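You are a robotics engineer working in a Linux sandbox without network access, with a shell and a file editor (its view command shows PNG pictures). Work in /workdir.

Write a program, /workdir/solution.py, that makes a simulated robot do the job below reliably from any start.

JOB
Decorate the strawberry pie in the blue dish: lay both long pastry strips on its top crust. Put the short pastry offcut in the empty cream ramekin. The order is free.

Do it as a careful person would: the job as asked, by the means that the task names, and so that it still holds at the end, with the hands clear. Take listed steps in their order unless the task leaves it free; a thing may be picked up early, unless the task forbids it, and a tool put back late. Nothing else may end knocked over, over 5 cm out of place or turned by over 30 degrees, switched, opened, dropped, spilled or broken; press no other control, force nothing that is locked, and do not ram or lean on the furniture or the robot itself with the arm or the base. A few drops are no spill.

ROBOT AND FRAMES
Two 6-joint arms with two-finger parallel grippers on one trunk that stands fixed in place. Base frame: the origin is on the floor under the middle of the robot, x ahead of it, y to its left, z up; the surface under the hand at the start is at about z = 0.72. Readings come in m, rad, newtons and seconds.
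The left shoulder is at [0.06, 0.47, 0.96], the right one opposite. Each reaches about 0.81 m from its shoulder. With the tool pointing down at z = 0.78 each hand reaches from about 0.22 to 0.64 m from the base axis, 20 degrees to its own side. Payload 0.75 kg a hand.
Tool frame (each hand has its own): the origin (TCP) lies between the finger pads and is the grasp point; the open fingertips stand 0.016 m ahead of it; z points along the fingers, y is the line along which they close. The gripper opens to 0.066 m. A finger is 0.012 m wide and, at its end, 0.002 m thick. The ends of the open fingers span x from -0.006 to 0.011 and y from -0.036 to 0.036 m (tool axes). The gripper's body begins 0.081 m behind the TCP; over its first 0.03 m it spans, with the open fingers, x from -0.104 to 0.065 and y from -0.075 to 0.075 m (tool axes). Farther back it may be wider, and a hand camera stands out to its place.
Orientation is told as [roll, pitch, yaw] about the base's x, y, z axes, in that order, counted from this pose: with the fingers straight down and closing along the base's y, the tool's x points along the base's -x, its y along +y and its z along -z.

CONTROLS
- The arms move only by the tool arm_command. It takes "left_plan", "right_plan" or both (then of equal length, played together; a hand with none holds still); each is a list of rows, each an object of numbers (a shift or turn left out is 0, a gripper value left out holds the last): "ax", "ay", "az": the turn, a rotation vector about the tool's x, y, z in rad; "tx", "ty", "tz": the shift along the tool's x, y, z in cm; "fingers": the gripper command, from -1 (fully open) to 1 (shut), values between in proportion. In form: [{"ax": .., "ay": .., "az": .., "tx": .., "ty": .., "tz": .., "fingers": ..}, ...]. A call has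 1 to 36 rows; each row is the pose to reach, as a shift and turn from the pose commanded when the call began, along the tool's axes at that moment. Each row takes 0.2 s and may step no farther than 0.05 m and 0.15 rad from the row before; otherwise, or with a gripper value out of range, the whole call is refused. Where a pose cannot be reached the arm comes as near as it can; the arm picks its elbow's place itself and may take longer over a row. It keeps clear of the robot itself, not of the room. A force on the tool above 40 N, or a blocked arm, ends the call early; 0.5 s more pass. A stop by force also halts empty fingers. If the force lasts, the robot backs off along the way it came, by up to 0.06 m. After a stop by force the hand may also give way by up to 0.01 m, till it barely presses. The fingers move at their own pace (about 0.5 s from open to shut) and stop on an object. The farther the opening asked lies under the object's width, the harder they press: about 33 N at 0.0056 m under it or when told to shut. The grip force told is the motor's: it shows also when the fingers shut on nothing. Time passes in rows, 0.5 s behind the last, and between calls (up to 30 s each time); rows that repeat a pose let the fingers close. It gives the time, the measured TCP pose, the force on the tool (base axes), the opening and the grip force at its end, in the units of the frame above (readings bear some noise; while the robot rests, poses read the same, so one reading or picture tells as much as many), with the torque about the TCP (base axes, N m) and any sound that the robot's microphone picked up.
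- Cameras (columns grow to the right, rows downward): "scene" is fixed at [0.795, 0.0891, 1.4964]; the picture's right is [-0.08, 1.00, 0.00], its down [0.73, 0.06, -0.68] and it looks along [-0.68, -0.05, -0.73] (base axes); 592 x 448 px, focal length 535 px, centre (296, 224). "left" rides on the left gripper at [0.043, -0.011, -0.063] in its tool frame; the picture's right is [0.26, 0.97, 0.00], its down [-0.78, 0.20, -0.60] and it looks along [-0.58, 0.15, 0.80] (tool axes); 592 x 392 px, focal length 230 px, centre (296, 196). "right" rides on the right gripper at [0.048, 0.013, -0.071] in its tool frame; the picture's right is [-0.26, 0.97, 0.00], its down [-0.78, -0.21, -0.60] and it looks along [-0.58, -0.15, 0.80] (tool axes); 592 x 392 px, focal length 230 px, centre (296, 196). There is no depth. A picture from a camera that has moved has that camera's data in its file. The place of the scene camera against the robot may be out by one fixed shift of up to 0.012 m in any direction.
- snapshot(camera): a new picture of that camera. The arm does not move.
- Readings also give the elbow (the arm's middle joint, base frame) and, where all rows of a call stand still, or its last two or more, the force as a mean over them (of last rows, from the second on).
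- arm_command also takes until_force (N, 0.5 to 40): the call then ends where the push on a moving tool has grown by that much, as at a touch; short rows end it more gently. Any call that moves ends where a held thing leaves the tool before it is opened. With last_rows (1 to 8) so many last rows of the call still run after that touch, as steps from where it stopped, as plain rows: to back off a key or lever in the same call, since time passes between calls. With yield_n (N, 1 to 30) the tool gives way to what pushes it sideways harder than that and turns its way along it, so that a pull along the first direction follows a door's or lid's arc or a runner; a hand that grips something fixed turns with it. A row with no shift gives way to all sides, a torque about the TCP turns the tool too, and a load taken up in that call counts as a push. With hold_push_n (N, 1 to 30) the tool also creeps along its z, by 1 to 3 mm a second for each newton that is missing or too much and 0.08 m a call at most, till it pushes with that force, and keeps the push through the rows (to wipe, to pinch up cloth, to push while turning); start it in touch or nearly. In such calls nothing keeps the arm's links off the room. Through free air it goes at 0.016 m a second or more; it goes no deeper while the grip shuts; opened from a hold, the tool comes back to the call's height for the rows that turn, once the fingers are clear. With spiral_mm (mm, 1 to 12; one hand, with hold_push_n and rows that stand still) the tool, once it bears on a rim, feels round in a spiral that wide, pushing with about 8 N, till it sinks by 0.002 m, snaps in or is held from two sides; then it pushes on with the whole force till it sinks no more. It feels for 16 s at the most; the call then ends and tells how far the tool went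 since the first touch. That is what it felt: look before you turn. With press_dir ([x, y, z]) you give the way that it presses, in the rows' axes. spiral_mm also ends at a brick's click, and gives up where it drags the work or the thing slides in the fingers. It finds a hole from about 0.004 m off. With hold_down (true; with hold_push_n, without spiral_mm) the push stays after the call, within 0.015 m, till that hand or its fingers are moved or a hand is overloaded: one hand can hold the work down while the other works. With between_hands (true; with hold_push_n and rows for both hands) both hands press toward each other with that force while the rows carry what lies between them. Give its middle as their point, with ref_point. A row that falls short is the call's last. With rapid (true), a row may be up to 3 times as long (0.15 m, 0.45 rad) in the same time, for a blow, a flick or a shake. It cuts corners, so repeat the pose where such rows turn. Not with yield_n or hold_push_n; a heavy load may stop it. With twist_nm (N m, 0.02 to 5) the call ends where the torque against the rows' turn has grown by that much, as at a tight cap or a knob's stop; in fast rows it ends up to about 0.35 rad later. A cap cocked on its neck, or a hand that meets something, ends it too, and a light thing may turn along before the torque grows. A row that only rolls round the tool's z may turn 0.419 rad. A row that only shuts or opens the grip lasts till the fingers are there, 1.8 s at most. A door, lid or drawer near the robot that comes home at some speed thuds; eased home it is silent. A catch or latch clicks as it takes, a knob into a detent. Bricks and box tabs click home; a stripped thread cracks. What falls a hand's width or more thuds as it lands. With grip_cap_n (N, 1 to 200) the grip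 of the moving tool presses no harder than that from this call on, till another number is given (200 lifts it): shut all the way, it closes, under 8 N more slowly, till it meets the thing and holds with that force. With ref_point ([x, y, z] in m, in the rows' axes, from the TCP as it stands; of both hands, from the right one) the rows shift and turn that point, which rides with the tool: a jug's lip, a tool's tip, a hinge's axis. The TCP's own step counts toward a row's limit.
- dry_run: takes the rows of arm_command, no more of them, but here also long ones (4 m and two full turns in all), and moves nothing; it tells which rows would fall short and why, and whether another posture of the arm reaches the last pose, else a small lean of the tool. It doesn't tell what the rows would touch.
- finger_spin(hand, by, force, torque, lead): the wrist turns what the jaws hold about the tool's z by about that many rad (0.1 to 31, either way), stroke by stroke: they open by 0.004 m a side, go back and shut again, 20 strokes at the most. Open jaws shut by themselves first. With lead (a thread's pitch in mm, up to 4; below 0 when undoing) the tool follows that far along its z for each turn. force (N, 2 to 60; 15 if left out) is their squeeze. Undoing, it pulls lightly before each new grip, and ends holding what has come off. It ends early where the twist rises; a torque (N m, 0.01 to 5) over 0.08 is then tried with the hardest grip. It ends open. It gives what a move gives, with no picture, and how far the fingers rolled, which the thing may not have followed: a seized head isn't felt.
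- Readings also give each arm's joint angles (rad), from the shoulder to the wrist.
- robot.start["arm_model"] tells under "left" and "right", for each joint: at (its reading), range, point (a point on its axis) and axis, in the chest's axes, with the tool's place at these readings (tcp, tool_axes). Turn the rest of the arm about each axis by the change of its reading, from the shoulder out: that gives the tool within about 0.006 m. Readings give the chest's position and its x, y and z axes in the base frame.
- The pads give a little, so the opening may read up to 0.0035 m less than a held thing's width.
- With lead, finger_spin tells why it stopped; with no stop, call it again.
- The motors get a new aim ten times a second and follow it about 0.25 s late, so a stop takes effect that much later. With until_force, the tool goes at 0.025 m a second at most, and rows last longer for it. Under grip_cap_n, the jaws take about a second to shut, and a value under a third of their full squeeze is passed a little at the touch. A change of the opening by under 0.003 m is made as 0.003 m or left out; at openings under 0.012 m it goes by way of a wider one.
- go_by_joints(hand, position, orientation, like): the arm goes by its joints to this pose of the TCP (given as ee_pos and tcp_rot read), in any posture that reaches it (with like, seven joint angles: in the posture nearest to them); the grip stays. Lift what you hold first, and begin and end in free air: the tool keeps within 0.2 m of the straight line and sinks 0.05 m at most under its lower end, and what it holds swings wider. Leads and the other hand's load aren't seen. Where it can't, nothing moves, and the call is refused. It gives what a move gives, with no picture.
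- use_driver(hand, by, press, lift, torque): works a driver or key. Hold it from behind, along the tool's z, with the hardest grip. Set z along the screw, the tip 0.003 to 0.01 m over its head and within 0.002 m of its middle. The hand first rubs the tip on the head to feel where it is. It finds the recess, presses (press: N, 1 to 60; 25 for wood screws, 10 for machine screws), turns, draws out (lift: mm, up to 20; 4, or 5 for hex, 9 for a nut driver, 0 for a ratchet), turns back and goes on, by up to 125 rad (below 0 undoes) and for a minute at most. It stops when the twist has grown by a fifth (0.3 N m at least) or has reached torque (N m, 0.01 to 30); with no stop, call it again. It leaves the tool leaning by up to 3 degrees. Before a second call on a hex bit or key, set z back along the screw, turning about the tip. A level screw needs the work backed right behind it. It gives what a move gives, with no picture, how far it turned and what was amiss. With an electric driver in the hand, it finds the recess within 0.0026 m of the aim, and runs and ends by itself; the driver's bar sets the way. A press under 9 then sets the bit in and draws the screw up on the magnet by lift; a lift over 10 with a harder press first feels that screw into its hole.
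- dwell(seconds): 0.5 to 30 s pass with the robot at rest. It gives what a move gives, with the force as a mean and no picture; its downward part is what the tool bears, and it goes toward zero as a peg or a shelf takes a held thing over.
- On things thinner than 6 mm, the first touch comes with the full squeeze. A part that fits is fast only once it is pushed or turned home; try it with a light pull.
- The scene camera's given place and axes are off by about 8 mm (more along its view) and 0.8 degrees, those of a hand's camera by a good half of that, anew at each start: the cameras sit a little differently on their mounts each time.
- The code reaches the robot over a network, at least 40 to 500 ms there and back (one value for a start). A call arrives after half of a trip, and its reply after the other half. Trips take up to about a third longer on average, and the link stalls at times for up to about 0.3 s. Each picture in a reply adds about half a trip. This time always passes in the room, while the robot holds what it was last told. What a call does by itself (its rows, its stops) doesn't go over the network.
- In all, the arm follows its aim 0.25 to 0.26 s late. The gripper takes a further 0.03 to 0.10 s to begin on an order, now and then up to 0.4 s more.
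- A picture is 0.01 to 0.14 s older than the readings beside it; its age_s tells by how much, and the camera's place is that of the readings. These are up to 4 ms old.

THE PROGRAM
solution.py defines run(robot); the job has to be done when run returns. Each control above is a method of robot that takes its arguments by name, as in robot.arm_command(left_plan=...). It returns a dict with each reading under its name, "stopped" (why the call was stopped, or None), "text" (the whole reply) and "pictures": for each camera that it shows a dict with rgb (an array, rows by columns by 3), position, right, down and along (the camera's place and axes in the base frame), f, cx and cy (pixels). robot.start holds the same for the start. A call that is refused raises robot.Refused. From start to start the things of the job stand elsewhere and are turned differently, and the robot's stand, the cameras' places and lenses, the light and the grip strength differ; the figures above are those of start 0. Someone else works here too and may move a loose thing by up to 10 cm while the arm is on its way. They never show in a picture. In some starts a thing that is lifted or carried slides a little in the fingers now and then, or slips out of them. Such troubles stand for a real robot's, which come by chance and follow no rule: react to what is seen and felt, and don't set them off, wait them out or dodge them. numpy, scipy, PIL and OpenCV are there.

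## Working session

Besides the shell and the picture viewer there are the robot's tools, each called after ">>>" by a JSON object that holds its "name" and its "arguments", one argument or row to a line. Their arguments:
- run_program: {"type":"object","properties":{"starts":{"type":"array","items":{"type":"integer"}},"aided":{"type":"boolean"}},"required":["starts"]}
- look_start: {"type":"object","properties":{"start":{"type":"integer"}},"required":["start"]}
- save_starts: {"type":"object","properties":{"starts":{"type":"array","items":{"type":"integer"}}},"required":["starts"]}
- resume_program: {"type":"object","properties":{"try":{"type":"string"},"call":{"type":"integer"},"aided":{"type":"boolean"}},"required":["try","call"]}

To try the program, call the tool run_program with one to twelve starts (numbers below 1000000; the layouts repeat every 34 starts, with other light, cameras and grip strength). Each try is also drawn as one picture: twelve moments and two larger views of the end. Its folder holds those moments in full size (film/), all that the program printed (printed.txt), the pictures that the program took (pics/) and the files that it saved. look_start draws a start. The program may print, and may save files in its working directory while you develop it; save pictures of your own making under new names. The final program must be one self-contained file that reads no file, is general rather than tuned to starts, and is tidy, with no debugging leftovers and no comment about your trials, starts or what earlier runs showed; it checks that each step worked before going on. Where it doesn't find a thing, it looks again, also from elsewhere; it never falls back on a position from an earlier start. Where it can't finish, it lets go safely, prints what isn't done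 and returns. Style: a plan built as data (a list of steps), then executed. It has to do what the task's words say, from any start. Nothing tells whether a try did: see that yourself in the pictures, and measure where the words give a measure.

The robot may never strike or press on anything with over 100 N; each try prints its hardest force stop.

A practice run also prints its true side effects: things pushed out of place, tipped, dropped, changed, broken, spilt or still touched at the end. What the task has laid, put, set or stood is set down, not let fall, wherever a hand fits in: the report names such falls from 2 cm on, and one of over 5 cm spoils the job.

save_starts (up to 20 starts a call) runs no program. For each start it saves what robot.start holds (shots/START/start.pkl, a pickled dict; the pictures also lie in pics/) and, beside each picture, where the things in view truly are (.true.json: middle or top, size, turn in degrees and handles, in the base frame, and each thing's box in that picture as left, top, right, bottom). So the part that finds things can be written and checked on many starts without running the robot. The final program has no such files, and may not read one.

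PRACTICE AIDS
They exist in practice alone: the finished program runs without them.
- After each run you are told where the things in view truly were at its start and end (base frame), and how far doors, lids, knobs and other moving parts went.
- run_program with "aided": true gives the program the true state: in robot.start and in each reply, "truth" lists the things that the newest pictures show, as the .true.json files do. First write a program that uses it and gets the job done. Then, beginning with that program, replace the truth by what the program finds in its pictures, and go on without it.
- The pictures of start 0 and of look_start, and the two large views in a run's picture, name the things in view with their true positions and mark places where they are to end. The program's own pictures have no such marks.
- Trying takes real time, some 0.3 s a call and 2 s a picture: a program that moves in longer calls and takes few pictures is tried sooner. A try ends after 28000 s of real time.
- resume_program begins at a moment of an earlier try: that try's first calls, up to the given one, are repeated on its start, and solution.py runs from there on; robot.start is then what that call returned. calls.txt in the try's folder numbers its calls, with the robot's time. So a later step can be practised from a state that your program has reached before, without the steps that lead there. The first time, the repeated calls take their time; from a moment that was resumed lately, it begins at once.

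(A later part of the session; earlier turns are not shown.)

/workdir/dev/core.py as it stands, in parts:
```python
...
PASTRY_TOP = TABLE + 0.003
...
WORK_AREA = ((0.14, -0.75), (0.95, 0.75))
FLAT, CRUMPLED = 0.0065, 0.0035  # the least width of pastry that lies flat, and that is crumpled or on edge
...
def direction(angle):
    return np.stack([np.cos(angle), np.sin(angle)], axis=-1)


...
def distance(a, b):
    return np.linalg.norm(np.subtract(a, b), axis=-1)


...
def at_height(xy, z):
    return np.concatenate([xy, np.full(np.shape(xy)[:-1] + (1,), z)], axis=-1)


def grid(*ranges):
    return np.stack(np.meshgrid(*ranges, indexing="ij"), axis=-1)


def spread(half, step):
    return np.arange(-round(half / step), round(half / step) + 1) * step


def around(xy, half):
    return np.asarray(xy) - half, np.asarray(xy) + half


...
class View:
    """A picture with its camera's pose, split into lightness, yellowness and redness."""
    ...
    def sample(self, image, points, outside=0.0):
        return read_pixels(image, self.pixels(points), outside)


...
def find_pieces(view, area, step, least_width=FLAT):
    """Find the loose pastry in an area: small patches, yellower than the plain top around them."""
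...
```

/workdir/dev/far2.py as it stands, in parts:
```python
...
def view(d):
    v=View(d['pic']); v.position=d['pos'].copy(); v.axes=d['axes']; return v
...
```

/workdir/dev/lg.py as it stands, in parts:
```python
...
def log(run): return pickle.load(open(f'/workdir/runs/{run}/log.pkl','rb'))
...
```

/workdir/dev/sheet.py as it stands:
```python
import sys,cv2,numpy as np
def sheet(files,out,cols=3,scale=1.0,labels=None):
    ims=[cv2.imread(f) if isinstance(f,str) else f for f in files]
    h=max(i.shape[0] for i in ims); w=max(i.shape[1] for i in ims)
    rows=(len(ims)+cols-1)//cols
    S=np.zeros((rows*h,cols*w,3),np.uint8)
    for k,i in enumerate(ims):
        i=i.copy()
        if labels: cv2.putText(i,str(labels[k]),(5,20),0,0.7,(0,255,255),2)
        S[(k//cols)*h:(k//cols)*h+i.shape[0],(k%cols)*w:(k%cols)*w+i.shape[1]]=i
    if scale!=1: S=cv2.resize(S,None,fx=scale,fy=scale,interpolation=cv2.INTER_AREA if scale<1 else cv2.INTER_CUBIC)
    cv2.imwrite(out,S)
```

```bash
cd /workdir; cat dev/src/b_arm.py
```

```text
# ------------------------------------------------------------------------------------- reaching

SHOULDERS = {"left": np.array([0.06, 0.47, 0.96]), "right": np.array([0.06, -0.47, 0.96])}
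PARKING = {"left": np.array([0.27, 0.40, 0.97]), "right": np.array([0.27, -0.40, 0.97])}
PLATFORM_FRONT, PLATFORM_TOP = 0.18, 0.833
# From the shoulder to the wrist. In a stretched arm the joints' friction reads as a collision, so the
# full reach is kept for taking things from the table.
EASY_REACH, SAFE_REACH, FULL_REACH, ARM_LENGTH = 0.545, 0.572, 0.59, 0.605
FRICTION_RANGE = (3, 6)  # newtons of push that a sinking hand reads in free air
LEAST_WRIST_BEND = 0.22
LEVEL_LEAN = 0.03  # the finger ends are level at this lean
STEEP_LEAN = 0.57
# In the tool's axes: the wrist, and the outermost corners of the gripper's body.
WRIST = np.array([0.0, 0.0, -0.2])
BODY = np.array([[x, side * y, z] for side in (-1, 1) for x, y, z in (
    (0.03, 0.075, -0.075), (-0.03, 0.075, -0.075), (0.065, 0.025, -0.07), (-0.12, 0.025, -0.081))])
HEADINGS = np.radians(np.arange(0, 360, 10))
LEANS = np.radians(np.arange(-22, 51, 2))
GLANCE_LEAN = 0.82  # for seeing the finger ends past a rim
EASY_SKEWS = {"offcut": 0.2, "strip": 0.06}
LIFT_OFF = (0.015, 0.04, 0.075, 0.11)  # row by row, gathering speed


@dataclass(frozen=True)
class Stance:
    """How a hand stands: the fingers close across the heading and lean forward along it."""
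    heading: float
    lean: float
    strain: float = 0.0


UPRIGHT = Stance(0.0, 0.0)


def tool_axes(heading, lean):
    angles = np.stack(np.broadcast_arrays(np.negative(lean), heading), axis=-1)
    return Rotation.from_euler("yz", angles).as_matrix() @ POINTING_DOWN


def bearing(hand, xy):
    offset = np.asarray(xy)[..., :2] - SHOULDERS[hand][:2]
    return np.arctan2(offset[..., 1], offset[..., 0])


def wrist_bend(hand, wrist, fingers):
    """Tell how far the wrist is from being straight or bent upward, where it would flip over."""
    offset = wrist - SHOULDERS[hand]
    reach, outward = np.linalg.norm(offset), bearing(hand, wrist)
    forearm_dip = np.arccos(min(reach / ARM_LENGTH, 1)) - np.arcsin(offset[2] / reach)
    ahead, aside = direction(outward + np.array([0, np.pi / 2])) @ fingers[:2]
    return np.hypot(max(np.arctan2(-fingers[2], ahead) - forearm_dip, 0), aside)


def strain(hand, tip, headings, leans, vessels):
    """Rate how hard stances are at a place: 0 is easy, infinite is out of reach or in collision."""
    axes = tool_axes(headings, leans)
    reach = distance(tip + axes @ (WRIST - TIP), SHOULDERS[hand])
    roll = abs(wrap(headings - bearing(hand, tip)))
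    body = tip + (BODY - TIP) @ axes.transpose(0, 2, 1)
    room = np.minimum(body[..., 2] - TABLE, np.maximum(body[..., 0] - PLATFORM_FRONT, body[..., 2] - PLATFORM_TOP))
    for vessel, xy in vessels.items():
        room = np.minimum(room, np.maximum(distance(body[..., :2], xy) - vessel.radius - 0.015,
                                           body[..., 2] - vessel.rim - 0.013))
    room = room.min(axis=1)
    slant = abs(leans - LEVEL_LEAN)  # even a slight one leaves the pinch to the fingers' corners
    cost = (np.maximum(reach - EASY_REACH, 0) / 0.03) ** 2 + 3 * np.tanh(slant / 0.1) + (slant / 0.25) ** 2 \
        + (roll / 2) ** 2 + (np.maximum(0.03 - room, 0) / 0.01) ** 2
    return np.where((reach < FULL_REACH) & (room > 0.004) & (roll < 2.6), cost, np.inf)


def best_stance(hand, tip, vessels, headings=HEADINGS, penalties=0.0, leans=LEANS):
    """Choose the easiest stance at a place from among some headings, each with its penalty."""
    index, leans = grid(np.arange(len(headings)), leans).reshape(-1, 2).T
    penalties = np.broadcast_to(penalties, len(headings))[index.astype(int)]
    headings = np.asarray(headings)[index.astype(int)]
    costs = strain(hand, tip, headings, leans, vessels) + penalties
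    best, outward = costs.argmin(), bearing(hand, tip)
    if not np.isfinite(costs[best]):
        return Stance(outward, STEEP_LEAN, np.inf)  # none will do, but this one comes near
    return Stance(outward + wrap(headings[best] - outward), leans[best], costs[best])


def gripping_stance(hand, piece, vessels):
    """Choose the stance for taking a piece across its width, with some skew where that is needed."""
    skews = np.radians(spread(50, 10))
    headings = np.concatenate([piece.angle + skews, piece.angle + np.pi + skews])
    penalties = (skews / EASY_SKEWS[piece.kind]) ** 2
    return best_stance(hand, at_height(piece.xy, TABLE), vessels, headings, np.tile(penalties, 2))


def glancing_stance(hand, tip, vessels, heading, bare_table):
    """Choose a stance near a heading in which the camera sees the finger ends against the bare table."""
    background = tip[:2] + 3 * (tip[2] - TABLE) * direction(HEADINGS)
    clutter = distance(background[:, None], bare_table).min(axis=1, initial=0.1) / 0.04
    outward = np.maximum(np.cos(HEADINGS - bearing(hand, tip)), 0)  # leaning that way flips the wrist
    penalties = clutter ** 2 + 4 * outward ** 2 + 0.5 * wrap(HEADINGS - heading) ** 2
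    stance = best_stance(hand, tip, vessels, HEADINGS, penalties, [GLANCE_LEAN])
    return stance if np.isfinite(stance.strain) else Stance(heading, GLANCE_LEAN)


def grip_row(opening):
    return {"fingers": float(1 - 2 * opening / FULL_OPENING)}


class Setback(Exception):
    """A step did not work, so the table has to be surveyed again."""


class Arm:
    """One arm with its hand and camera. The joints are soft, so every move goes by the readings."""

    def __init__(self, robot, hand):
        self.robot, self.hand = robot, hand
        self.reading = robot.start
        self.error = np.eye(3)
        self.sag = 0.0  # how far the hand lies below its reading, as far as that has been seen
        self.stance = UPRIGHT
        self.home = self.tip
        self.load = None
        shift, quality = fit_camera_mount(View(robot.start["pictures"][hand]), self.tcp, self.axes, self.opening)
        self.mount = shift if quality > 0.35 else np.zeros(3)
        self.look(robot.start["pictures"][hand])

    @property
    def tcp(self):
        return np.array(self.reading[f"{self.hand}_ee_pos"]) - self.sag * UP

    @property
    def read_axes(self):
        return Rotation.from_euler("xyz", self.reading[f"{self.hand}_tcp_rot"]).as_matrix() @ POINTING_DOWN

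    @property
    def axes(self):
        """The tool's true axes: the read ones, with the error that the camera has shown."""
        return self.read_axes @ self.error

    @property
    def tip(self):
        return self.tcp + self.axes @ TIP

    @property
    def opening(self):
        return self.reading[f"{self.hand}_gripper_width"]

    @property
    def push(self):
        """The upward force on the fingers, together with the joints' friction."""
        return self.reading[f"{self.hand}_wrist_force"][2]

    def look(self, picture=None, level=True):
        """Take a picture, and level both it and the tool's axes by the table where that shows."""
        view = View(picture or self.robot.snapshot(camera=self.hand)["pictures"][self.hand])
        view.position += self.read_axes @ self.mount - self.sag * UP
        view.swing(self.axes @ self.read_axes.T, self.tcp)
        tilt = fit_table_tilt(view) if level else None
        if tilt is not None:
            error = self.read_axes.T @ tilt @ self.axes
            if np.linalg.norm(turn_vector(error)) < 0.16:
                self.error = error
                view.swing(tilt, self.tcp)
        return view

    def axes_for(self, tip, stance):
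        """Return the axes for a stance, tipped about the finger ends if the wrist would be too far out or straight."""
        axes, shoulder = tool_axes(stance.heading, stance.lean), SHOULDERS[self.hand]
        reach = SAFE_REACH if self.load else np.interp(tip[2] - TABLE, (0.02, 0.05), (FULL_REACH, SAFE_REACH))
        for _ in range(30):
            tool = axes @ (self.error.T @ WRIST - TIP)
            inward = 0.01 * unit(np.cross(tool, shoulder - tip))
            if distance(tip + tool, shoulder) > reach:
                axes = turn(inward) @ axes
            elif wrist_bend(self.hand, tip + tool, axes @ self.error[2]) < LEAST_WRIST_BEND:
                axes = turn(-inward) @ axes
        return axes

    def play(self, rows):
        """Run rows; soft pastry comes and goes in the grip's sense, so only other stops count."""
        self.reading = self.robot.arm_command(**{f"{self.hand}_plan": rows})
        if self.reading["stopped"] and "left the tool" not in self.reading["stopped"]:
            raise Setback(f"the {self.hand} hand ran into something")

    def row(self, shift, twist=(0, 0, 0), opening=None):
        """Write a shift (base axes) and a turn (tool axes) of the aim as a row."""
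        values = np.r_[100 * self.read_axes.T @ shift, twist].tolist()
        return dict(zip(("tx", "ty", "tz", "ax", "ay", "az"), values), **({} if opening is None else grip_row(opening)))

    def command(self, shift, twist=np.zeros(3), pace=0.03, opening=None):
        """Shift and turn the aim by at most `pace` in each row."""
        count = max(1, np.linalg.norm(shift) / pace, np.linalg.norm(twist) / min(0.14, 5 * pace))
        count = min(int(np.ceil(count)), 36)
        self.play([self.row(share * shift, share * twist, opening) for share in np.arange(1, count + 1) / count])

    def move(self, tip, stance=None, within=0.01, pace=0.03, opening=None):
        """Take the finger ends straight to a place, and make up for what the soft joints leave."""
        stance = stance or self.stance
        if abs(stance.heading - self.stance.heading) > 2.4:
            halfway = Stance((stance.heading + self.stance.heading) / 2, (stance.lean + self.stance.lean) / 2)
            self.move((tip + self.tip) / 2, halfway, 0.05, pace, opening)
        self.stance = stance
        axes = self.axes_for(tip, stance)
        for _ in range(4):
            twist = self.error @ turn_vector(self.axes.T @ axes)
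            if distance(tip, self.tip) < within and np.linalg.norm(twist) < 0.02 + 2 * within:
                return
            self.command(tip - axes @ TIP - self.tcp, twist, pace, opening)
        if distance(tip, self.tip) > within + 0.02:
            raise Setback(f"the {self.hand} hand did not get to {np.round(tip, 2)}")

    def rise(self, height, pace=0.03):
        """Draw the hand back along its fingers, but no more than upward, to at least that height."""
        if self.stance.lean > 0.3 and self.tip[2] < RAMEKIN.rim - 0.003:
            self.lift_clear(at_height(self.tip[:2], RAMEKIN.rim + 0.012))
        gain = height - self.tip[2]
        if gain > 0.015:
            back = min(gain, 0.08) * np.tan(self.stance.lean) * direction(self.stance.heading)
            self.move(at_height(self.tip[:2] - back, height), within=0.015, pace=pace)

    def lift_clear(self, tip):
        """Rise a little, to a place. A leaning hand first turns about the shoulder, or its wrist would swing back."""
        if self.stance.lean > 0.3:
            outward, offset = direction(bearing(self.hand, self.tip)), self.tcp - SHOULDERS[self.hand]
            twist = 0.7 * (tip[2] - self.tip[2]) / (offset[:2] @ outward) * np.cross(at_height(outward, 0.0), UP)
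            self.command(np.cross(twist, offset), self.read_axes.T @ twist, pace=0.01)
        self.move(tip, within=0.006, pace=0.01)

    def travel(self, tip, stance, pace=0.03, opening=None):
        """Go to a place over the top of everything that stands on the table."""
        self.rise(TRAVEL_HEIGHT, pace)
        if distance(tip[:2], self.tip[:2]) > 0.04 or abs(stance.heading - self.stance.heading) > 0.3:
            self.move(at_height(tip[:2], max(tip[2], TRAVEL_HEIGHT)), stance, 0.025, pace, opening)
        self.move(tip, stance, pace=pace, opening=opening)

    def go_home(self):
        """Go back to where the hand started; a wrist that has flipped over has to get there by its joints."""
        self.rise(TRAVEL_HEIGHT)
        *upper, roll, bend, _ = self.reading[f"{self.hand}_joint angles"]
        if abs(roll) > 2.2 or bend < 0:
            self.reading = self.robot.go_by_joints(hand=self.hand, position=(self.home - POINTING_DOWN @ TIP).tolist(),
                                                   orientation=[0, 0, 0], like=[*upper, 0, np.pi / 2, 0])
            self.stance = UPRIGHT
        self.travel(self.home, UPRIGHT, opening=FULL_OPENING)

    def swing(self, tip, stance):
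        """Lift a load and carry it to a place in one go, as pastry draws out while it hangs."""
        start, axes = self.tip, self.axes_for(at_height(tip[:2], TRAVEL_HEIGHT), stance)
        inward = (0.5 if self.stance.lean > STEEP_LEAN else 0.1) * direction(bearing(self.hand, start))
        top = TRAVEL_HEIGHT - start[2]
        lifts = [at_height(-lift * inward, lift) for lift in LIFT_OFF if lift < top]
        lifted = lifts[-1] if lifts else np.zeros(3)
        shift, twist = tip - start + (self.axes - axes) @ TIP, self.error @ turn_vector(self.axes.T @ axes)
        count = int(np.ceil(max(3, distance(shift[:2], lifted[:2]) / 0.042, np.linalg.norm(twist) / 0.13)))
        if abs(stance.heading - self.stance.heading) < 2.4 and count < 30:
            heights = np.r_[np.full(count - 2, top), np.linspace(top, max(shift[2], top - 0.05), 3)[1:]]
            heights[0] = min(top, lifted[2] + 0.025)
            shares = np.arange(1, count + 1) / count
            path = np.column_stack([lifted[:2] + np.outer(shares, shift[:2] - lifted[:2]), heights])
            rows = [self.row(point, share * twist) for point, share in zip(path, shares)]
            self.play([self.row(lift) for lift in lifts] + rows)
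            if not self.reading["stopped"]:
                self.stance = stance
                return
        self.travel(tip, stance, pace=0.045)

    def lower(self, xy, height):
        """Creep down over a place, to a height or till the fingers are held up; tell if they were."""
        axes = self.axes_for(at_height(xy, height), self.stance)
        stalls, pushes = 0, []
        for _ in range(40):
            before = self.tip
            if before[2] < height + 0.0015:
                break
            sideways = np.clip(0.7 * (xy - before[:2]), -0.004, 0.004) * (stalls == 0)
            down = np.clip(0.6 * (before[2] - max(height, TABLE + 0.003)), 0.002, 0.01 if stalls == 0 else 0.002)
            self.command(np.r_[sideways, -down], 0.3 * self.error @ turn_vector(self.axes.T @ axes))
            stalls = stalls + 1 if before[2] - self.tip[2] < 0.0006 and self.push > 0 else 0
            pushes.append(self.push)
            # Friction alone can stall the joints for a while, but it does not raise the push beyond its own.
            excess = self.push - np.clip(np.median(pushes[:3]), *FRICTION_RANGE)
            near_bottom = self.tip[2] < max(height, TABLE) + 0.008
            if excess > 12 or stalls >= (2 if excess > 4 else 5 if near_bottom else 9):
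                return True
        return False

    def set_opening(self, opening):
        for _ in range(2):
            if abs(self.opening - opening) > 0.002:
                self.play([grip_row(opening)] * 2)

    def squeeze(self, opening):
        """Close on pastry, and tell if that went smoothly.

        At its touch the fingers may overshoot and come back, which leaves them loose in the dent.
        They then take longer than a row that stands still, or they do not keep their opening.
        """
        readings = []
        for row in ({}, {}, grip_row(opening), {}, {}):
            self.play([row])
            readings.append((self.reading["time"], self.opening))
        times, openings = np.transpose(readings)
        still, closing, *waits = np.diff(times)
        return not 0.42 < closing - min(still, *waits) < 3 and np.ptp(openings[2:]) < 0.001

    def sway(self, reach):
        """Swing the hand from side to side as it rises a little, which shakes off pastry that barely clings."""
        sides = (1, 1, -1, -1) * 5 + (0,)
        self.play([self.row(side * reach * self.read_axes[:, 1] + height * UP)
                   for side, height in zip(sides, np.linspace(0, 0.005, len(sides)))])

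    def wipe(self, stroke, force, lowest):
        """Creep down till the fingers bear on something with a force, and draw them along it."""
        least = self.push
        for _ in range(16):
            if self.push > least + force or self.tip[2] < lowest:
                break
            self.command(-0.0015 * UP)
            least = min(least, self.push)
        self.command(at_height(stroke, 0.0), pace=0.004)
```

```bash
cd /workdir; sed -n 1,380p dev/src/c_job.py
```

```text
# ---------------------------------------------------------------------------------------- steps

GOALS = {"offcut": RAMEKIN, "strip": PIE}
WANTED = {"offcut": 1, "strip": 2}
DELIVERY = ("pinch", "carry_to_goal", "lay_in_goal")
ROUNDS, MOST_HANDLING = 18, 7
PASSING_STRAIN, SETBACK_STRAIN = 10, 3  # for passing a piece on, and for each time that a hand has failed with it
SCENE_ERROR, SAG_RANGE = 0.04, (-0.004, 0.014)
HORIZON = 0.84  # from a shoulder; what looks like pastry beyond it is none of the job's
# Where the left hand looks for what the scene camera does not show; the right hand mirrors it.
LOOKOUTS = np.array([[0.28, 0.14, TABLE + 0.2], [0.28, 0.42, TABLE + 0.2], [0.45, 0.2, TABLE + 0.2]])
HOVER_HEIGHTS = (0.11, 0.04)
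APPROACH_OPENING, LEAST_OPENING = 0.026, 0.005
PINCH_OFFSET = 0.005  # from a strip's middle
UNLOAD = 0.005
SQUEEZE = 0.25  # of the pastry's width; a harder pinch frays it and makes it cling
LEAST_SQUEEZE = 0.0028
# A leaning hand pinches with the fingers' corners: (lean, further share of the width to squeeze).
LEANING_SQUEEZE = np.array([[0.0, 0.0], [0.15, 0.1], [0.4, 0.1], [0.55, 0.37]])
SQUEEZE_IN_DENT = 0.0023
SQUEEZE_PER_MISS = {"offcut": 0.002, "strip": 0.0012}
# Leaning fingers clear the ramekin's near rim by going past its middle, as long as the arm reaches:
# (its distance from the shoulder, how far past the middle).
RAMEKIN_AIM = np.array([[0.55, 0.0], [0.68, 0.007], [0.72, 0.007], [0.76, -0.014]])
LANES = (0.037, -0.037, 0.0)  # beside the middle of the pie, one for each strip set down
WIPE_FORCES = (2.5, 3, 4, 4, 5, 5, 5, 5)  # newtons; soft food dents under more
WIPE_TURN = 2.7  # from one wipe's direction to the next
# A hanging strip is drawn out flat as it comes down. Each waypoint is (distance from its place,
# height), and grows by LAYING_GROWTH times the pinch's offset from the strip's middle.
LAYING_PATH = np.array([[0.010, 0.041], [-0.001, 0.025], [0.0, 0.016]])
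LAYING_GROWTH = np.array([[2.0, 1.45], [1.1, 0.55], [0.0, 0.0]])


@dataclass(frozen=True)
class Step:
    """One entry of the plan: a method of Job, the hand, and the piece as it lies or is to lie."""
    action: str
    hand: str
    piece: Piece


@dataclass(frozen=True)
class Load:
    """What a hand holds: the piece and the scene as they were, the pinch's offset from its middle, and its lean."""
    piece: Piece
    scene: View
    offset: float
    lean: float
    resting_place: tuple = None  # the place and the vessel, once it has been set down


def laying_path(xy, floor, stance, offset):
    """Return the waypoints that lay a strip with its middle at a place, the longer end first."""
    back, height = (LAYING_PATH + abs(offset) * LAYING_GROWTH).T
    return np.column_stack([xy + np.outer(offset - np.sign(offset) * back, direction(stance.heading)), floor + height])


def given_benefit(piece):
    """Return a piece as near to a shoulder as the scene camera's error allows."""
    hand = min(SHOULDERS, key=lambda hand: distance(piece.xy, SHOULDERS[hand][:2]))
    return replace(piece, xy=piece.xy - SCENE_ERROR * direction(bearing(hand, piece.xy)))


def pastry_at_fingers(arm):
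    """Tell if pastry shows at the finger ends.

    In a pinch it is known by its colour. Open fingers are moved between two pictures instead:
    even a thread that clings moves with them, while the background stays.
    """
    opening, other = arm.opening, None
    if opening > APPROACH_OPENING - 0.003:
        arm.set_opening(opening + 0.012)
        other = arm.look(level=False)
        arm.set_opening(opening)
    view = arm.look(level=False)
    pixels = beyond_fingers(view, arm.tcp, arm.axes, arm.opening)
    if other:
        return count_changes(view, other, pixels) > 6
    return (read_pixels(view.yellow, pixels) > arm.load.piece.yellow - 0.08).sum() > 80


def count_near(xy, places, radius):
    return int(sum(distance(np.reshape(places, (-1, 2)), xy) < radius))


class Job:
    def __init__(self, robot):
        self.robot = robot
        self.arms = {hand: Arm(robot, hand) for hand in SHOULDERS}
        self.scene = View(robot.start["pictures"]["scene"])
        self.vessels = {}
        self.loose = []
        self.bare_table = np.empty((0, 2))
        self.known_ground = np.empty((0, 2))  # where pastry or bare table has been seen
        self.handled_spots = []  # where a piece was laid aside, or lay when a step with it failed
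        self.setbacks = {hand: [] for hand in SHOULDERS}  # those of them where this hand failed
        self.laid = dict.fromkeys(WANTED, 0)
        self.lanes = list(LANES)
        self.lane_heading = None

    # ---- surveying

    def look_at_scene(self):
        self.scene = View(self.robot.snapshot(camera="scene")["pictures"]["scene"])
        return self.scene

    def take_in(self, view, area, least_score):
        """Add to the map what a view shows within an area and the map still lacks."""
        for vessel in {PIE, RAMEKIN} - set(self.vessels):
            xy = find_vessel(view, vessel, area, least_score, from_afar=True)
            if xy is not None:
                self.vessels[vessel] = xy
        self.loose += self.new_pieces(view, area, FLAT)

    def new_pieces(self, view, area, least_width):
        taken = [(xy, vessel.radius + 0.01) for vessel, xy in self.vessels.items()]
        taken += [(piece.xy, 0.055) for piece in self.loose]
        return [piece for piece in find_pieces(view, area, 0.001, least_width)
                if (piece.clear or view is self.scene and count_near(piece.xy, self.known_ground, 0.05))
                and all(distance(piece.xy, xy) > radius for xy, radius in taken)
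                and any(distance(piece.xy, shoulder[:2]) < HORIZON for shoulder in SHOULDERS.values())]

    def map_is_complete(self):
        missing = sum(WANTED.values()) - sum(self.laid.values())
        return missing == 0 or len(self.vessels) == 2 and len(self.loose) >= missing

    def survey(self):
        """Map the vessels and the loose pastry; the hands look about if something is missing."""
        for arm in self.arms.values():
            arm.go_home()
        earlier = {kind: [piece.xy for piece in self.loose if piece.kind == kind] for kind in WANTED}
        self.vessels, self.loose = {}, []
        self.take_in(self.look_at_scene(), WORK_AREA, 0.45)
        for spot in reversed(self.handled_spots):
            if not self.map_is_complete():
                crumpled = self.new_pieces(self.scene, around(spot, 0.1), CRUMPLED)
                self.loose += sorted(crumpled, key=lambda piece: distance(piece.xy, spot))[:1]
        for lookout in LOOKOUTS:
            for hand, arm in self.arms.items():
                if not self.map_is_complete():
                    self.clear_way_for(hand)
                    arm.travel(lookout * np.sign(SHOULDERS[hand]), UPRIGHT)
                    self.take_in(arm.look(), around(arm.tip[:2] + [0.1, 0], 0.24), 0.6)
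        self.name_pieces(earlier)
        if self.loose:
            self.bare_table = find_bare_table(self.scene, self.loose[0].xy, 0.004)
            self.known_ground = np.vstack([self.known_ground, self.bare_table, *(piece.xy for piece in self.loose)])

    def name_pieces(self, earlier):
        """Tell the offcut from the strips, and take back the count of any piece that lies loose."""
        def was_offcut(piece):
            return count_near(piece.xy, earlier["offcut"], 0.035) - count_near(piece.xy, earlier["strip"], 0.035)

        likeliest = sorted(self.loose, key=lambda piece: (piece.clear, piece.area))[-sum(WANTED.values()):]
        self.loose = sorted(likeliest, key=lambda piece: piece.area - 400e-6 * was_offcut(piece))
        if self.loose:
            first, strips_to_lay = self.loose[0], WANTED["strip"] - self.laid["strip"]
            signs = (first.small, was_offcut(first), not self.laid["offcut"], len(self.loose) > strips_to_lay)
            kinds = ["offcut"] * int(sum(signs) >= 2) + ["strip"] * WANTED["strip"]
            self.loose = [replace(piece, kind=kind) for piece, kind in zip(self.loose, kinds)]
        for kind, wanted in WANTED.items():
            self.laid[kind] = min(self.laid[kind], wanted - sum(piece.kind == kind for piece in self.loose))

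    # ---- planning

    def plan(self):
        """Return the steps for all loose pieces; those that have to be passed on or gave trouble come last."""
        routes = [self.route(piece) or self.route(given_benefit(piece))
                  for piece in sorted(self.loose, key=self.times_handled) if self.times_handled(piece) < MOST_HANDLING]
        return [step for steps in sorted(routes, key=len) for step in steps]

    def times_handled(self, piece):
        return count_near(piece.xy, self.handled_spots, 0.06)

    def route(self, piece):
        """Return the easiest steps that take a piece to its goal, or none if there is no way."""
        goal = GOALS[piece.kind]
        if goal not in self.vessels:
            return []
        taking = {hand: gripping_stance(hand, piece, self.vessels).strain
                  + SETBACK_STRAIN * count_near(piece.xy, self.setbacks[hand], 0.06) for hand in self.arms}
        laying = {hand: best_stance(hand, at_height(self.aim_at(goal, hand), goal.floor), self.vessels).strain
                  for hand in self.arms}
        hand = min(self.arms, key=lambda hand: taking[hand] + laying[hand])
        giver, taker = min(taking, key=taking.get), min(laying, key=laying.get)
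        alone, together = taking[hand] + laying[hand], taking[giver] + PASSING_STRAIN + laying[taker]
        passed = self.passing_place(piece, giver, taker) if together < alone else None
        if passed is None:
            return [Step(action, hand, piece) for action in DELIVERY] if np.isfinite(alone) else []
        return [Step("pinch", giver, piece), Step("carry_across", giver, passed), Step("lay_on_table", giver, passed),
                *(Step(action, taker, passed) for action in DELIVERY)]

    def passing_place(self, piece, giver, taker):
        """Find how to lay a piece on the bare table so that both hands reach it, above all the taker."""
        reaches = {hand: distance(self.bare_table, shoulder[:2]) for hand, shoulder in SHOULDERS.items()}
        spots = self.bare_table[np.argsort(np.maximum(reaches[giver] - 0.09, reaches[taker]))[:180:9]]
        options = [replace(piece, xy=xy, angle=angle) for xy in spots for angle in HEADINGS[:len(HEADINGS) // 2]]
        lean = gripping_stance(giver, piece, self.vessels).lean
        costs = [0.2 * self.laying_stance(giver, option, lean).strain
                 + gripping_stance(taker, option, self.vessels).strain for option in options]
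        return options[np.argmin(costs)] if np.isfinite(costs).any() else None

    def laying_stance(self, hand, piece, lean):
        """Choose the stance for laying a piece on the table; with the lean of its pinch it lands flat."""
        tip, headings = at_height(piece.xy, TABLE), [piece.angle, piece.angle + np.pi]
        stance = best_stance(hand, tip, self.vessels, headings, leans=[lean])
        if np.isfinite(stance.strain):
            return stance
        stance = best_stance(hand, tip, self.vessels, headings)
        return replace(stance, strain=stance.strain + 50)

    # ---- acting

    def execute(self, step):
        try:
            self.clear_way_for(step.hand)
            getattr(self, step.action)(self.arms[step.hand], step.piece)
        except Setback:
            self.handled_spots.append(step.piece.xy)
            self.setbacks[step.hand].append(step.piece.xy)
            raise

    def clear_way_for(self, hand):
        for other, arm in self.arms.items():
            if other != hand and distance(arm.tip, PARKING[other]) > 0.03:
                arm.travel(PARKING[other], UPRIGHT)

    def empty_hands(self):
        """Let go of what has been set down, and lay back what is still carried; tell if the hands are empty."""
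        for arm in 2 * list(self.arms.values()):
            try:
                if arm.load and arm.load.resting_place:
                    self.let_go(arm, arm.load)
                elif arm.load:
                    self.put_back(arm, arm.load.piece)
            except (Setback, self.robot.Refused) as setback:
                print(f"Setback: {setback}.")
        return not any(arm.load for arm in self.arms.values())

    def put_back(self, arm, piece):
        arm.travel(at_height(piece.xy, BARE_TABLE.hover), gripping_stance(arm.hand, piece, self.vessels))
        if not self.is_empty(arm, piece.xy, BARE_TABLE):
            self.lay_on_table(arm, piece)

    # ---- taking a piece

    def see_piece(self, view, piece, within):
        """Find a piece again: one of its size within that distance, or else a doubtful one right at its place."""
        neighbours = [each.xy for each in self.loose if distance(each.xy, piece.xy) > SCENE_ERROR + 0.01]

        def unlike(other):
            return other.small != (piece.kind == "offcut")

        def could_be(other, doubtful):
            off = distance(other.xy, piece.xy)
            too_big = piece.kind == "offcut" and other.area > 850e-6 and self.laid["strip"] < WANTED["strip"]
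            near_enough = off < (min(within, 0.04) if doubtful or unlike(other) or not other.clear else within)
            return near_enough and not too_big and not count_near(other.xy, neighbours, min(off, 0.06))

        area = around(piece.xy, within + 0.06)
        found = [other for other in find_pieces(view, area, 0.0007) if could_be(other, False)]
        if not found and self.times_handled(piece):
            found = [other for other in find_pieces(view, area, 0.0007, CRUMPLED) if could_be(other, True)]
        best = min(found, key=lambda other: distance(other.xy, piece.xy) + 0.1 * unlike(other), default=None)
        return best and replace(best, kind=piece.kind)

    def hover_over_piece(self, arm, piece):
        """Come down over a piece by stages, finding it anew each time; return it and the last view."""
        stage, arm.sag = 0, 0.0  # the sag changes with the posture
        for _ in range(7):
            stance = gripping_stance(arm.hand, piece, self.vessels)
            if not np.isfinite(stance.strain):
                raise Setback(f"the {piece.kind} is out of the {arm.hand} hand's reach")
            height = HOVER_HEIGHTS[stage]
            back = height * np.tan(stance.lean) + 0.01
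            tip = at_height(piece.xy - back * direction(stance.heading), TABLE + height)
            if stage == 0 or abs(stance.heading - arm.stance.heading) > 0.6:
                arm.travel(tip, stance, opening=APPROACH_OPENING)
            else:
                arm.move(tip, stance, 0.006)
            view = arm.look()
            if stage == 0 and RAMEKIN in self.vessels:
                self.see_vessel(view, RAMEKIN, least_score=0.6)  # the gripper's body has to stay clear of it
            seen = self.see_piece(view, piece, 0.145)
            if seen is None and stage == 0:
                break
            steady = seen is not None and distance(seen.xy, piece.xy) < (0.025 if stage else 0.06)
            piece = seen or piece
            if steady and stage:
                return piece, view
            stage = int(steady)
        raise Setback(f"the {piece.kind} is not where it was")

    def pinch(self, arm, piece):
        """Pinch a piece across its width: tighter with a leaning hand or after a miss, and anew if it is loose."""
        misses = self.times_handled(piece)
        piece, offset, width = self.straddle(arm, piece)
        slant = abs(arm.stance.lean - LEVEL_LEAN)
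        tighter = width * np.interp(slant, *LEANING_SQUEEZE.T)
        scene = self.look_at_scene()
        opening = width - max(SQUEEZE * width, LEAST_SQUEEZE) - tighter - SQUEEZE_PER_MISS[piece.kind] * misses
        least = min(LEAST_OPENING, 0.4 * width)
        for tries_left in reversed(range(3 if slant < STEEP_LEAN else 1)):
            if arm.squeeze(max(opening, least)) or opening < least or not tries_left:
                break
            arm.set_opening(APPROACH_OPENING)
            dent = width_at(arm.look(level=False), arm.tip[:2], arm.stance.heading)
            opening = np.clip(dent - SQUEEZE_IN_DENT - tighter, opening - 0.005, opening - 0.001)
        arm.load = Load(piece, scene, offset, arm.stance.lean)

    def straddle(self, arm, piece):
        """Stand the fingers on the table on both sides of a piece.

        Returns the piece as last seen, how far ahead of its middle they stand, and its width there.
        """
        piece, view = self.hover_over_piece(arm, piece)
        ahead = direction(arm.stance.heading)
        offset, spot = 0.0, piece.xy
        if piece.kind == "strip":
            # Just off the middle, so that one end hangs lower, and away from the gap under it.
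            offsets = spread(0.016, 0.001)
            gap = offsets[room_from_gaps(view, piece.xy + offsets[:, None] * ahead).argmin()]
            offset = -np.copysign(PINCH_OFFSET, gap)
            spot = piece.xy + (offset + 0.005 * np.sin(arm.stance.lean)) * ahead
        arm.move(at_height(spot, TABLE + 0.016), within=0.005, pace=0.015)
        close_up = self.see_piece(arm.look(level=False), piece, 0.02) or piece
        spot, width = close_up.section(spot, arm.stance.heading)
        if not arm.lower(spot, TABLE - 0.012) or arm.tip[2] > TABLE + 0.012:
            raise Setback("the fingers did not come to rest on the table")
        arm.command(UNLOAD * UP)  # only takes the weight off the fingers, as the joints are soft
        return piece, offset, width

    # ---- carrying it

    def carry_to_goal(self, arm, piece):
        vessel = GOALS[piece.kind]
        xy, stance = self.place_in(arm, vessel)
        if arm.load.offset:
            tip = laying_path(xy, vessel.floor, stance, arm.load.offset)[0]
        else:
            tip = at_height(xy, vessel.hover)
        self.carry(arm, tip, stance, vessel)

    def carry_across(self, arm, piece):
        stance = self.laying_stance(arm.hand, piece, arm.load.lean)
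        self.carry(arm, at_height(piece.xy, BARE_TABLE.hover), stance, BARE_TABLE)

    def carry(self, arm, tip, stance, vessel):
        """Carry the load to a place over a vessel, and see that it has come along."""
        piece = arm.load.piece
        arm.swing(tip, stance)
        left = find_pieces(self.look_at_scene(), around(piece.xy, 0.12), 0.001)
        if piece.kind == "offcut":
            left += find_pieces(self.scene, around(piece.xy, 0.12), 0.001, CRUMPLED)
        left_behind = count_near(piece.xy, [other.xy for other in left], 0.06)
        if left_behind and self.is_empty(arm, tip[:2], vessel):
            raise Setback(f"the {piece.kind} did not come up")

    def is_empty(self, arm, xy, vessel):
        """Check, low over a place in a vessel, that nothing hangs from the fingers."""
        upright, over = arm.stance, at_height(xy, vessel.glance)
        stance = glancing_stance(arm.hand, over, self.vessels, upright.heading, self.bare_table)
        arm.move(over, pace=0.015)
        arm.move(over + at_height((0.008 + 0.36 * vessel.radius) * direction(stance.heading), 0.0), stance, 0.006, 0.02)
        if not pastry_at_fingers(arm):
            arm.load = None
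        dip = 0.035 * min(abs(upright.lean), 0.7)  # a leaning hand sinks as it turns back
        arm.move(over + dip * UP, upright, 0.01 + dip, 0.025)
        return arm.load is None

    # ---- laying it down

    def see_vessel(self, view, vessel, least_score=0.45):
        """Find a vessel again near its last place; tell if it was there."""
        last = self.vessels[vessel]
        xy = find_vessel(view, vessel, around(last, 0.14), least_score, from_afar=view is self.scene, expected=last)
        if xy is not None:
            self.vessels[vessel] = xy
```

```bash
cd /workdir; sed -n 381,800p dev/src/c_job.py
```

```text
        return xy is not None

    def line_up(self, arm, vessel):
        """Close in by sight on the place in a vessel that the next piece gets, with the stance for it."""
        for _ in range(10):
            low = arm.tip[2] < vessel.rim + 0.025
            view = arm.look(level=vessel is RAMEKIN and not low)
            from_hand = self.see_vessel(view, vessel)
            if from_hand and vessel is RAMEKIN:
                self.vessels[vessel], sag = size_up_ramekin(view, self.vessels[vessel])
                arm.sag = np.clip(arm.sag + sag, *SAG_RANGE)
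            seen = from_hand or self.see_vessel(self.look_at_scene(), vessel)
            if not seen and arm.tip[2] > TRAVEL_HEIGHT - 0.015:
                raise Setback(f"the {vessel.name} is not where it was")
            xy, stance = self.place_in(arm, vessel)
            off = distance(xy, arm.tip[:2])
            if not from_hand:
                arm.travel(at_height(xy, TRAVEL_HEIGHT), stance)
            elif off > 0.06:
                arm.travel(at_height(xy, vessel.hover), stance)
            elif vessel is PIE or low and off < 0.01:
                return xy, stance
            else:
                arm.move(at_height(xy, vessel.rim + 0.014), stance, 0.006, 0.025)
        raise Setback(f"the {arm.hand} hand did not get over the {vessel.name}")

    def aim_at(self, vessel, hand):
        xy = self.vessels[vessel]
        past = np.interp(distance(xy, SHOULDERS[hand][:2]), *RAMEKIN_AIM.T) if vessel is RAMEKIN else 0.0
        return xy + past * direction(bearing(hand, xy))

    def place_in(self, arm, vessel):
        """Return the place and the stance for the next piece; the strips lie side by side."""
        xy, headings = self.aim_at(vessel, arm.hand), HEADINGS
        if vessel is PIE:
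            if self.lane_heading is None:
                self.lane_heading = self.easiest_stance(arm, at_height(xy, vessel.floor), headings).heading
            xy = xy + self.lanes[0] * direction(self.lane_heading + np.pi / 2)
            headings = self.lane_heading + np.array([0, np.pi])
        return xy, self.easiest_stance(arm, at_height(xy, vessel.floor), headings)

    def easiest_stance(self, arm, tip, headings):
        stance = best_stance(arm.hand, tip, self.vessels, headings, (wrap(headings - arm.stance.heading) / 1.5) ** 2)
        if not np.isfinite(stance.strain):
            raise Setback(f"the {arm.hand} hand does not reach {np.round(tip, 2)}")
        return stance

    def lay_in_goal(self, arm, piece):
        vessel = GOALS[piece.kind]
        xy, stance = self.line_up(arm, vessel)
        if vessel is PIE:
            self.lanes.append(self.lanes.pop(0))
        self.set_down(arm, xy, stance, vessel)

    def lay_on_table(self, arm, piece):
        """Lay the load on the middle of a slat, as near as can be to how the piece is to lie."""
        stance = self.laying_stance(arm.hand, piece, arm.load.lean)
        if distance(arm.tip[:2], piece.xy) > 0.05 or arm.tip[2] < BARE_TABLE.hover - 0.02:
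            arm.travel(at_height(piece.xy, BARE_TABLE.hover), stance)
        places = cells_of(around(piece.xy, 0.028), 0.002).reshape(-1, 2)
        xy = places[(room_from_gaps(arm.look(), places) - 0.2 * distance(places, piece.xy)).argmax()]
        self.handled_spots.append(xy)
        self.set_down(arm, xy, stance, BARE_TABLE)

    def set_down(self, arm, xy, stance, vessel):
        """Lower the load till it lies on a vessel's floor or on the table, and let go of it."""
        floor, offset = vessel.floor, arm.load.offset
        spot = xy + offset * direction(stance.heading)
        if offset:
            first, *others = laying_path(xy, floor, stance, offset)
            arm.move(first, stance, 0.006, 0.02)
            for waypoint in others:
                arm.command(waypoint - arm.tip, pace=0.006)
        elif vessel is BARE_TABLE:
            arm.move(at_height(spot, floor + 0.03), stance, 0.006, 0.02)
        self.lower_into(arm, spot, vessel)
        arm.load = replace(arm.load, resting_place=(spot, vessel))
        self.let_go(arm, arm.load)

    def let_go(self, arm, load):
        """Leave a load where it has been set down; in its goal it counts once it is seen to lie there."""
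        xy, vessel = load.resting_place
        arm.set_opening(vessel.release)
        self.work_free(arm, xy, vessel)
        if vessel is BARE_TABLE:
            return
        if vessel is PIE:
            arm.travel(PARKING[arm.hand], UPRIGHT)
            arrived = not crust_is_bare(load.scene, self.look_at_scene(), xy)
        else:
            self.line_up(arm, vessel)
            arrived = shows_in_ramekin(arm.look(level=False), self.vessels[vessel])
        if not arrived:
            raise Setback(f"the {load.piece.kind} does not show at the {vessel.name}")
        self.laid[load.piece.kind] += 1

    def lower_into(self, arm, xy, vessel):
        """Lower the fingers close to a vessel's floor; leaning steeply, they may come to rest on its rim first."""
        arm.lower(xy, vessel.floor + 0.006 + 0.005 * abs(np.sin(arm.stance.lean)))
        if arm.tip[2] > max(vessel.floor + 0.025, vessel.rim * (arm.stance.lean > STEEP_LEAN)):
            raise Setback("the fingers were held up on their way down")

    def work_free(self, arm, xy, vessel):
        """Draw the open fingers away; pastry that clings to them is wiped off where it is to stay."""
        for count, force in enumerate((None, *WIPE_FORCES)):
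            if force:
                xy = self.line_up(arm, vessel)[0] if vessel is RAMEKIN else xy
                self.lower_into(arm, xy, vessel)
                on_rim = vessel is RAMEKIN and arm.stance.lean > 0.3  # any but a sideways stroke would drag it off
                way = arm.stance.heading + ((count + 0.5) * np.pi if on_rim else count * WIPE_TURN)
                arm.wipe(vessel.stroke * direction(way), force, vessel.floor - 0.008)
            for height, reach in vessel.sways:
                if vessel.floor + height > arm.tip[2]:
                    arm.lift_clear(at_height(xy, vessel.floor + height))
                arm.sway(reach)
            if self.is_empty(arm, xy, vessel):
                return
        raise Setback(f"the {arm.load.piece.kind} clings to the fingers")

    # ---- ending

    def withdraw(self):
        """Leave the hands clear; what they still carry is set down where they are."""
        for arm in self.arms.values():
            try:
                if arm.load and not arm.load.resting_place:
                    arm.lower(arm.tip[:2], TABLE + 0.01)
                    arm.set_opening(APPROACH_OPENING)
                arm.rise(TRAVEL_HEIGHT)
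            except (Setback, self.robot.Refused) as setback:
                print(f"Setback: {setback}.")

    def report(self):
        for kind, wanted in WANTED.items():
            missing = wanted - self.laid[kind]
            if missing:
                print(f"Not done: {missing} of {wanted} {kind}(s) not seen to lie at the {GOALS[kind].name}.")


def run(robot):
    job = Job(robot)
    for rounds_left in reversed(range(ROUNDS + 1)):
        try:
            job.survey()
            plan = job.plan() if rounds_left else []
            if not plan:
                break
            for step in plan:
                job.execute(step)
        except (Setback, robot.Refused) as setback:
            print(f"Setback: {setback}.")
            if not job.empty_hands():
                break
    job.withdraw()
    job.report()
```

```bash
cd /workdir; cat dev/ed.py dev/build.sh dev/bench.sh; echo ----; cat dev/why.py; echo ----; cat dev/gaps2.py; echo ---; cat dev/ends.py; ls -d runs/09* 2>/dev/null || ls
```

```text
def sub(path, old, new):
    s=open(path).read(); assert s.count(old)==1,(path,old[:60],s.count(old)); open(path,'w').write(s.replace(old,new))
def between(path, a, b, new):
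    s=open(path).read(); i=s.index(a); j=s.index(b,i) if b else len(s); open(path,'w').write(s[:i]+new+s[j:])
A,B,C='/workdir/dev/src/a_see.py','/workdir/dev/src/b_arm.py','/workdir/dev/src/c_job.py'
#!/bin/bash
cd /workdir/dev/src
cat a_see.py b_arm.py c_job.py > ../core.py
if [ "$1" = final ]; then cp ../core.py /workdir/solution.py; else cat ../core.py z_dev.py > /workdir/solution.py; fi
python3 -m py_compile /workdir/solution.py && wc -l /workdir/solution.py; rm -rf /workdir/__pycache__
#!/bin/bash
cd /workdir/dev/src; cat a_see.py b_arm.py c_job.py $(for f in "$@"; do echo $f.py; done) z_dev.py > /workdir/solution.py; python3 -m py_compile /workdir/solution.py; rm -rf /workdir/__pycache__; date
----
import sys,inspect; sys.path.insert(0,'/workdir/dev')
from lg import *
import core
from core import *
src=inspect.getsource(core.find_pieces)
src=src.replace("        if 4.5 * least_width","        if size>30e-6: print('    patch',cells[patch].mean(0).round(3),'size %.0f exc %.2f'%(size*1e6,np.median(excess[patch])))\n        if 4.5 * least_width")
src=src.replace("            longest =","            print('      len %.0f wid %.0f mean %.1f runs_on %s'%(length*1e3,width*1e3,size/length*1e3,runs_on(view, cells[patch].mean(axis=0), np.arctan2(axis[1], axis[0]), length)))\n            longest =")
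src=src.replace("        in_gap =","        print('      ring plain %.2f of seen %.2f dark %.2f'%(plain.sum()/ring.sum(),plain.sum()/(ring&seen).sum(),darkness))\n        in_gap =")
ns=dict(vars(core)); exec(src,ns); fp=ns['find_pieces']
def views(run):
    class R: pass
    L=log(run); r=R(); r.start=L[0][2]; arms={h:Arm(r,h) for h in SHOULDERS}
    for i,(n,k,rep) in enumerate(L[1:],1):
        if n!='snapshot':
            for a in arms.values(): a.reading=rep
        elif k['camera']!='scene' and ('hover' in k['tag']):
            yield i,k,rep,arms[k['camera']],(lambda a=arms[k['camera']],p=rep['pictures'][k['camera']]: a.look(p))
if __name__=='__main__':
    want=[int(a) for a in sys.argv[2:]]
    for i,k,rep,a,look in views(sys.argv[1]):
        if i>max(want): break
        v=look()
        if i in want:
            t=[t for t in rep['truth'] if 'offcut' in t['name']][0]; print(i,t['centre'],'tip',a.tip.round(3))
            for w in (FLAT,CRUMPLED): print('  ',w,[(p.xy.round(3),round(p.area*1e6),bool(p.clear)) for p in fp(v,around(t['centre'][:2],0.09),0.0007,w)])
----
import sys,glob; sys.path.insert(0,'/workdir/dev')
from lg import *
import core; from core import *
ro=core.runs_on; core.runs_on=lambda *a:False
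from collections import Counter
C=Counter()
for f in sorted(sum([glob.glob(f'/workdir/runs/{a}/log.pkl') for a in sys.argv[1:]],[])):
    run=f.split('/')[-2]; seen=set()
    for i,(n,k,r) in enumerate(log(run)):
        if n!='snapshot' or 'truth' not in r: continue
        tag=k['tag']; cam=k['camera']
        if not('survey' in tag or 'hover_over' in tag or tag.endswith('straddle')): continue
        v=View(r['pictures'][cam]); T=[np.array(t['centre'][:2]) for t in r['truth'] if 'pastry' in t['name'] and t['centre'][2]<0.735]
        area=WORK_AREA if cam=='scene' else around(v.position[:2],0.2)
        for lw in (FLAT,CRUMPLED):
            for p in find_pieces(v,area,0.001,lw):
                L=np.ptp((p.cells-p.xy)@direction(p.angle))+0.001
                if p.area/L>0.0105: continue
                true=any(distance(t,p.xy)<0.03 for t in T); rej=ro(v,p.xy,p.angle,L)
                C[(cam=='scene',lw,true,bool(p.clear),bool(rej))]+=1
                if not true and rej and lw==FLAT: print(run,i,cam,lw,'true' if true else 'false',p.xy,round(p.area/L*1000,1),round(L*1000))
print('scene,lw,true,clear,rejected')
for k in sorted(C): print(k,C[k])
---
import sys,glob,os
sys.path.insert(0,'/workdir/dev')
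from lg import *
ims,labs=[],[]
for d in sorted(glob.glob(f'/workdir/runs/{sys.argv[1]}_start*'),key=lambda d:int(d.split('start')[1])):
    if len(sys.argv)>2 and d.split('start')[1] not in sys.argv[2:]: continue
    f=sorted(glob.glob(d+'/pics/*scene.png'))[-1]; im=cv2.imread(f)
    ims.append(im[190:448,40:592]); labs.append(d.split('start')[1])
sheet(ims,'/workdir/dev/view/a.png',3,1,labs)
runs/090_start108
runs/090_start115
runs/090_start149
runs/090_start153
runs/090_start210
runs/090_start217
runs/090_start242
runs/090_start246
runs/090_start250
runs/090_start251
runs/090_start256
runs/090_start258
runs/091_start242
runs/092_start149
runs/093_start242
```

```bash
cd /workdir; cp -r dev/src dev/src_v11; cat > dev/gaps3.py <<'E'
import sys,glob; sys.path.insert(0,'/workdir/dev')
from lg import *
import core; from core import *
from multiprocessing import Pool
ro=core.runs_on; core.runs_on=lambda *a:False
def feat(view,xy,angle,length):
    frame = direction(angle + np.array([0, np.pi / 2]))
    def prof(al):
        pts=at_height(xy + grid(al, spread(0.014, 0.001)) @ frame, PASTRY_TOP)
        y=view.sample(view.yellow,pts); l=np.log(view.sample(view.light,pts)+0.05)
        side=lambda m:(m[:,:5].mean(1)+m[:,-5:].mean(1))/2
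        return np.median(y[:,12:17].max(1)-side(y)), np.median(side(l)-l[:,12:17].min(1)), np.median(side(l)-l[:,12:17].mean(1))
    return prof(spread(length*0.3,0.001)), prof(length/2+0.015+spread(0.01,0.001)), prof(-length/2-0.015+spread(0.01,0.001))
def one(f):
    out=[]
    run=f.split('/')[-2]
    for i,(n,k,r) in enumerate(log(run)):
        if n!='snapshot' or 'truth' not in r: continue
        tag=k['tag']; cam=k['camera']
        if not('survey' in tag or 'hover_over' in tag or tag.endswith('straddle')): continue
        v=View(r['pictures'][cam]); T=[np.array(t['centre'][:2]) for t in r['truth'] if 'pastry' in t['name'] and t['centre'][2]<0.735]
        area=WORK_AREA if cam=='scene' else around(v.position[:2],0.2)
        for lw in (FLAT,CRUMPLED):
            for p in find_pieces(v,area,0.001,lw):
                L=np.ptp((p.cells-p.xy)@direction(p.angle))+0.001
                if p.area/L>0.009: continue
                true=any(distance(t,p.xy)<0.03 for t in T); rej=ro(v,p.xy,p.angle,L)
                if rej: out.append((run,i,cam,lw,true,bool(p.clear),p.area/L,L,feat(v,p.xy,p.angle,L)))
    return out
if __name__=='__main__':
    F=sorted(sum([glob.glob(f'/workdir/runs/{a}/log.pkl') for a in sys.argv[1:]],[]))
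    with Pool(6) as P: R=sum(P.map(one,F),[])
    import pickle; pickle.dump(R,open('/workdir/dev/gaps3.pkl','wb')); print(len(F),len(R),sum(r[4] for r in R))
E
nproc; time python3 dev/gaps3.py '08*' '09*' 2>&1 | tail -3
```

```text
2
35 39 10
real	0m51.923s
user	1m28.321s
sys	0m8.139s
```

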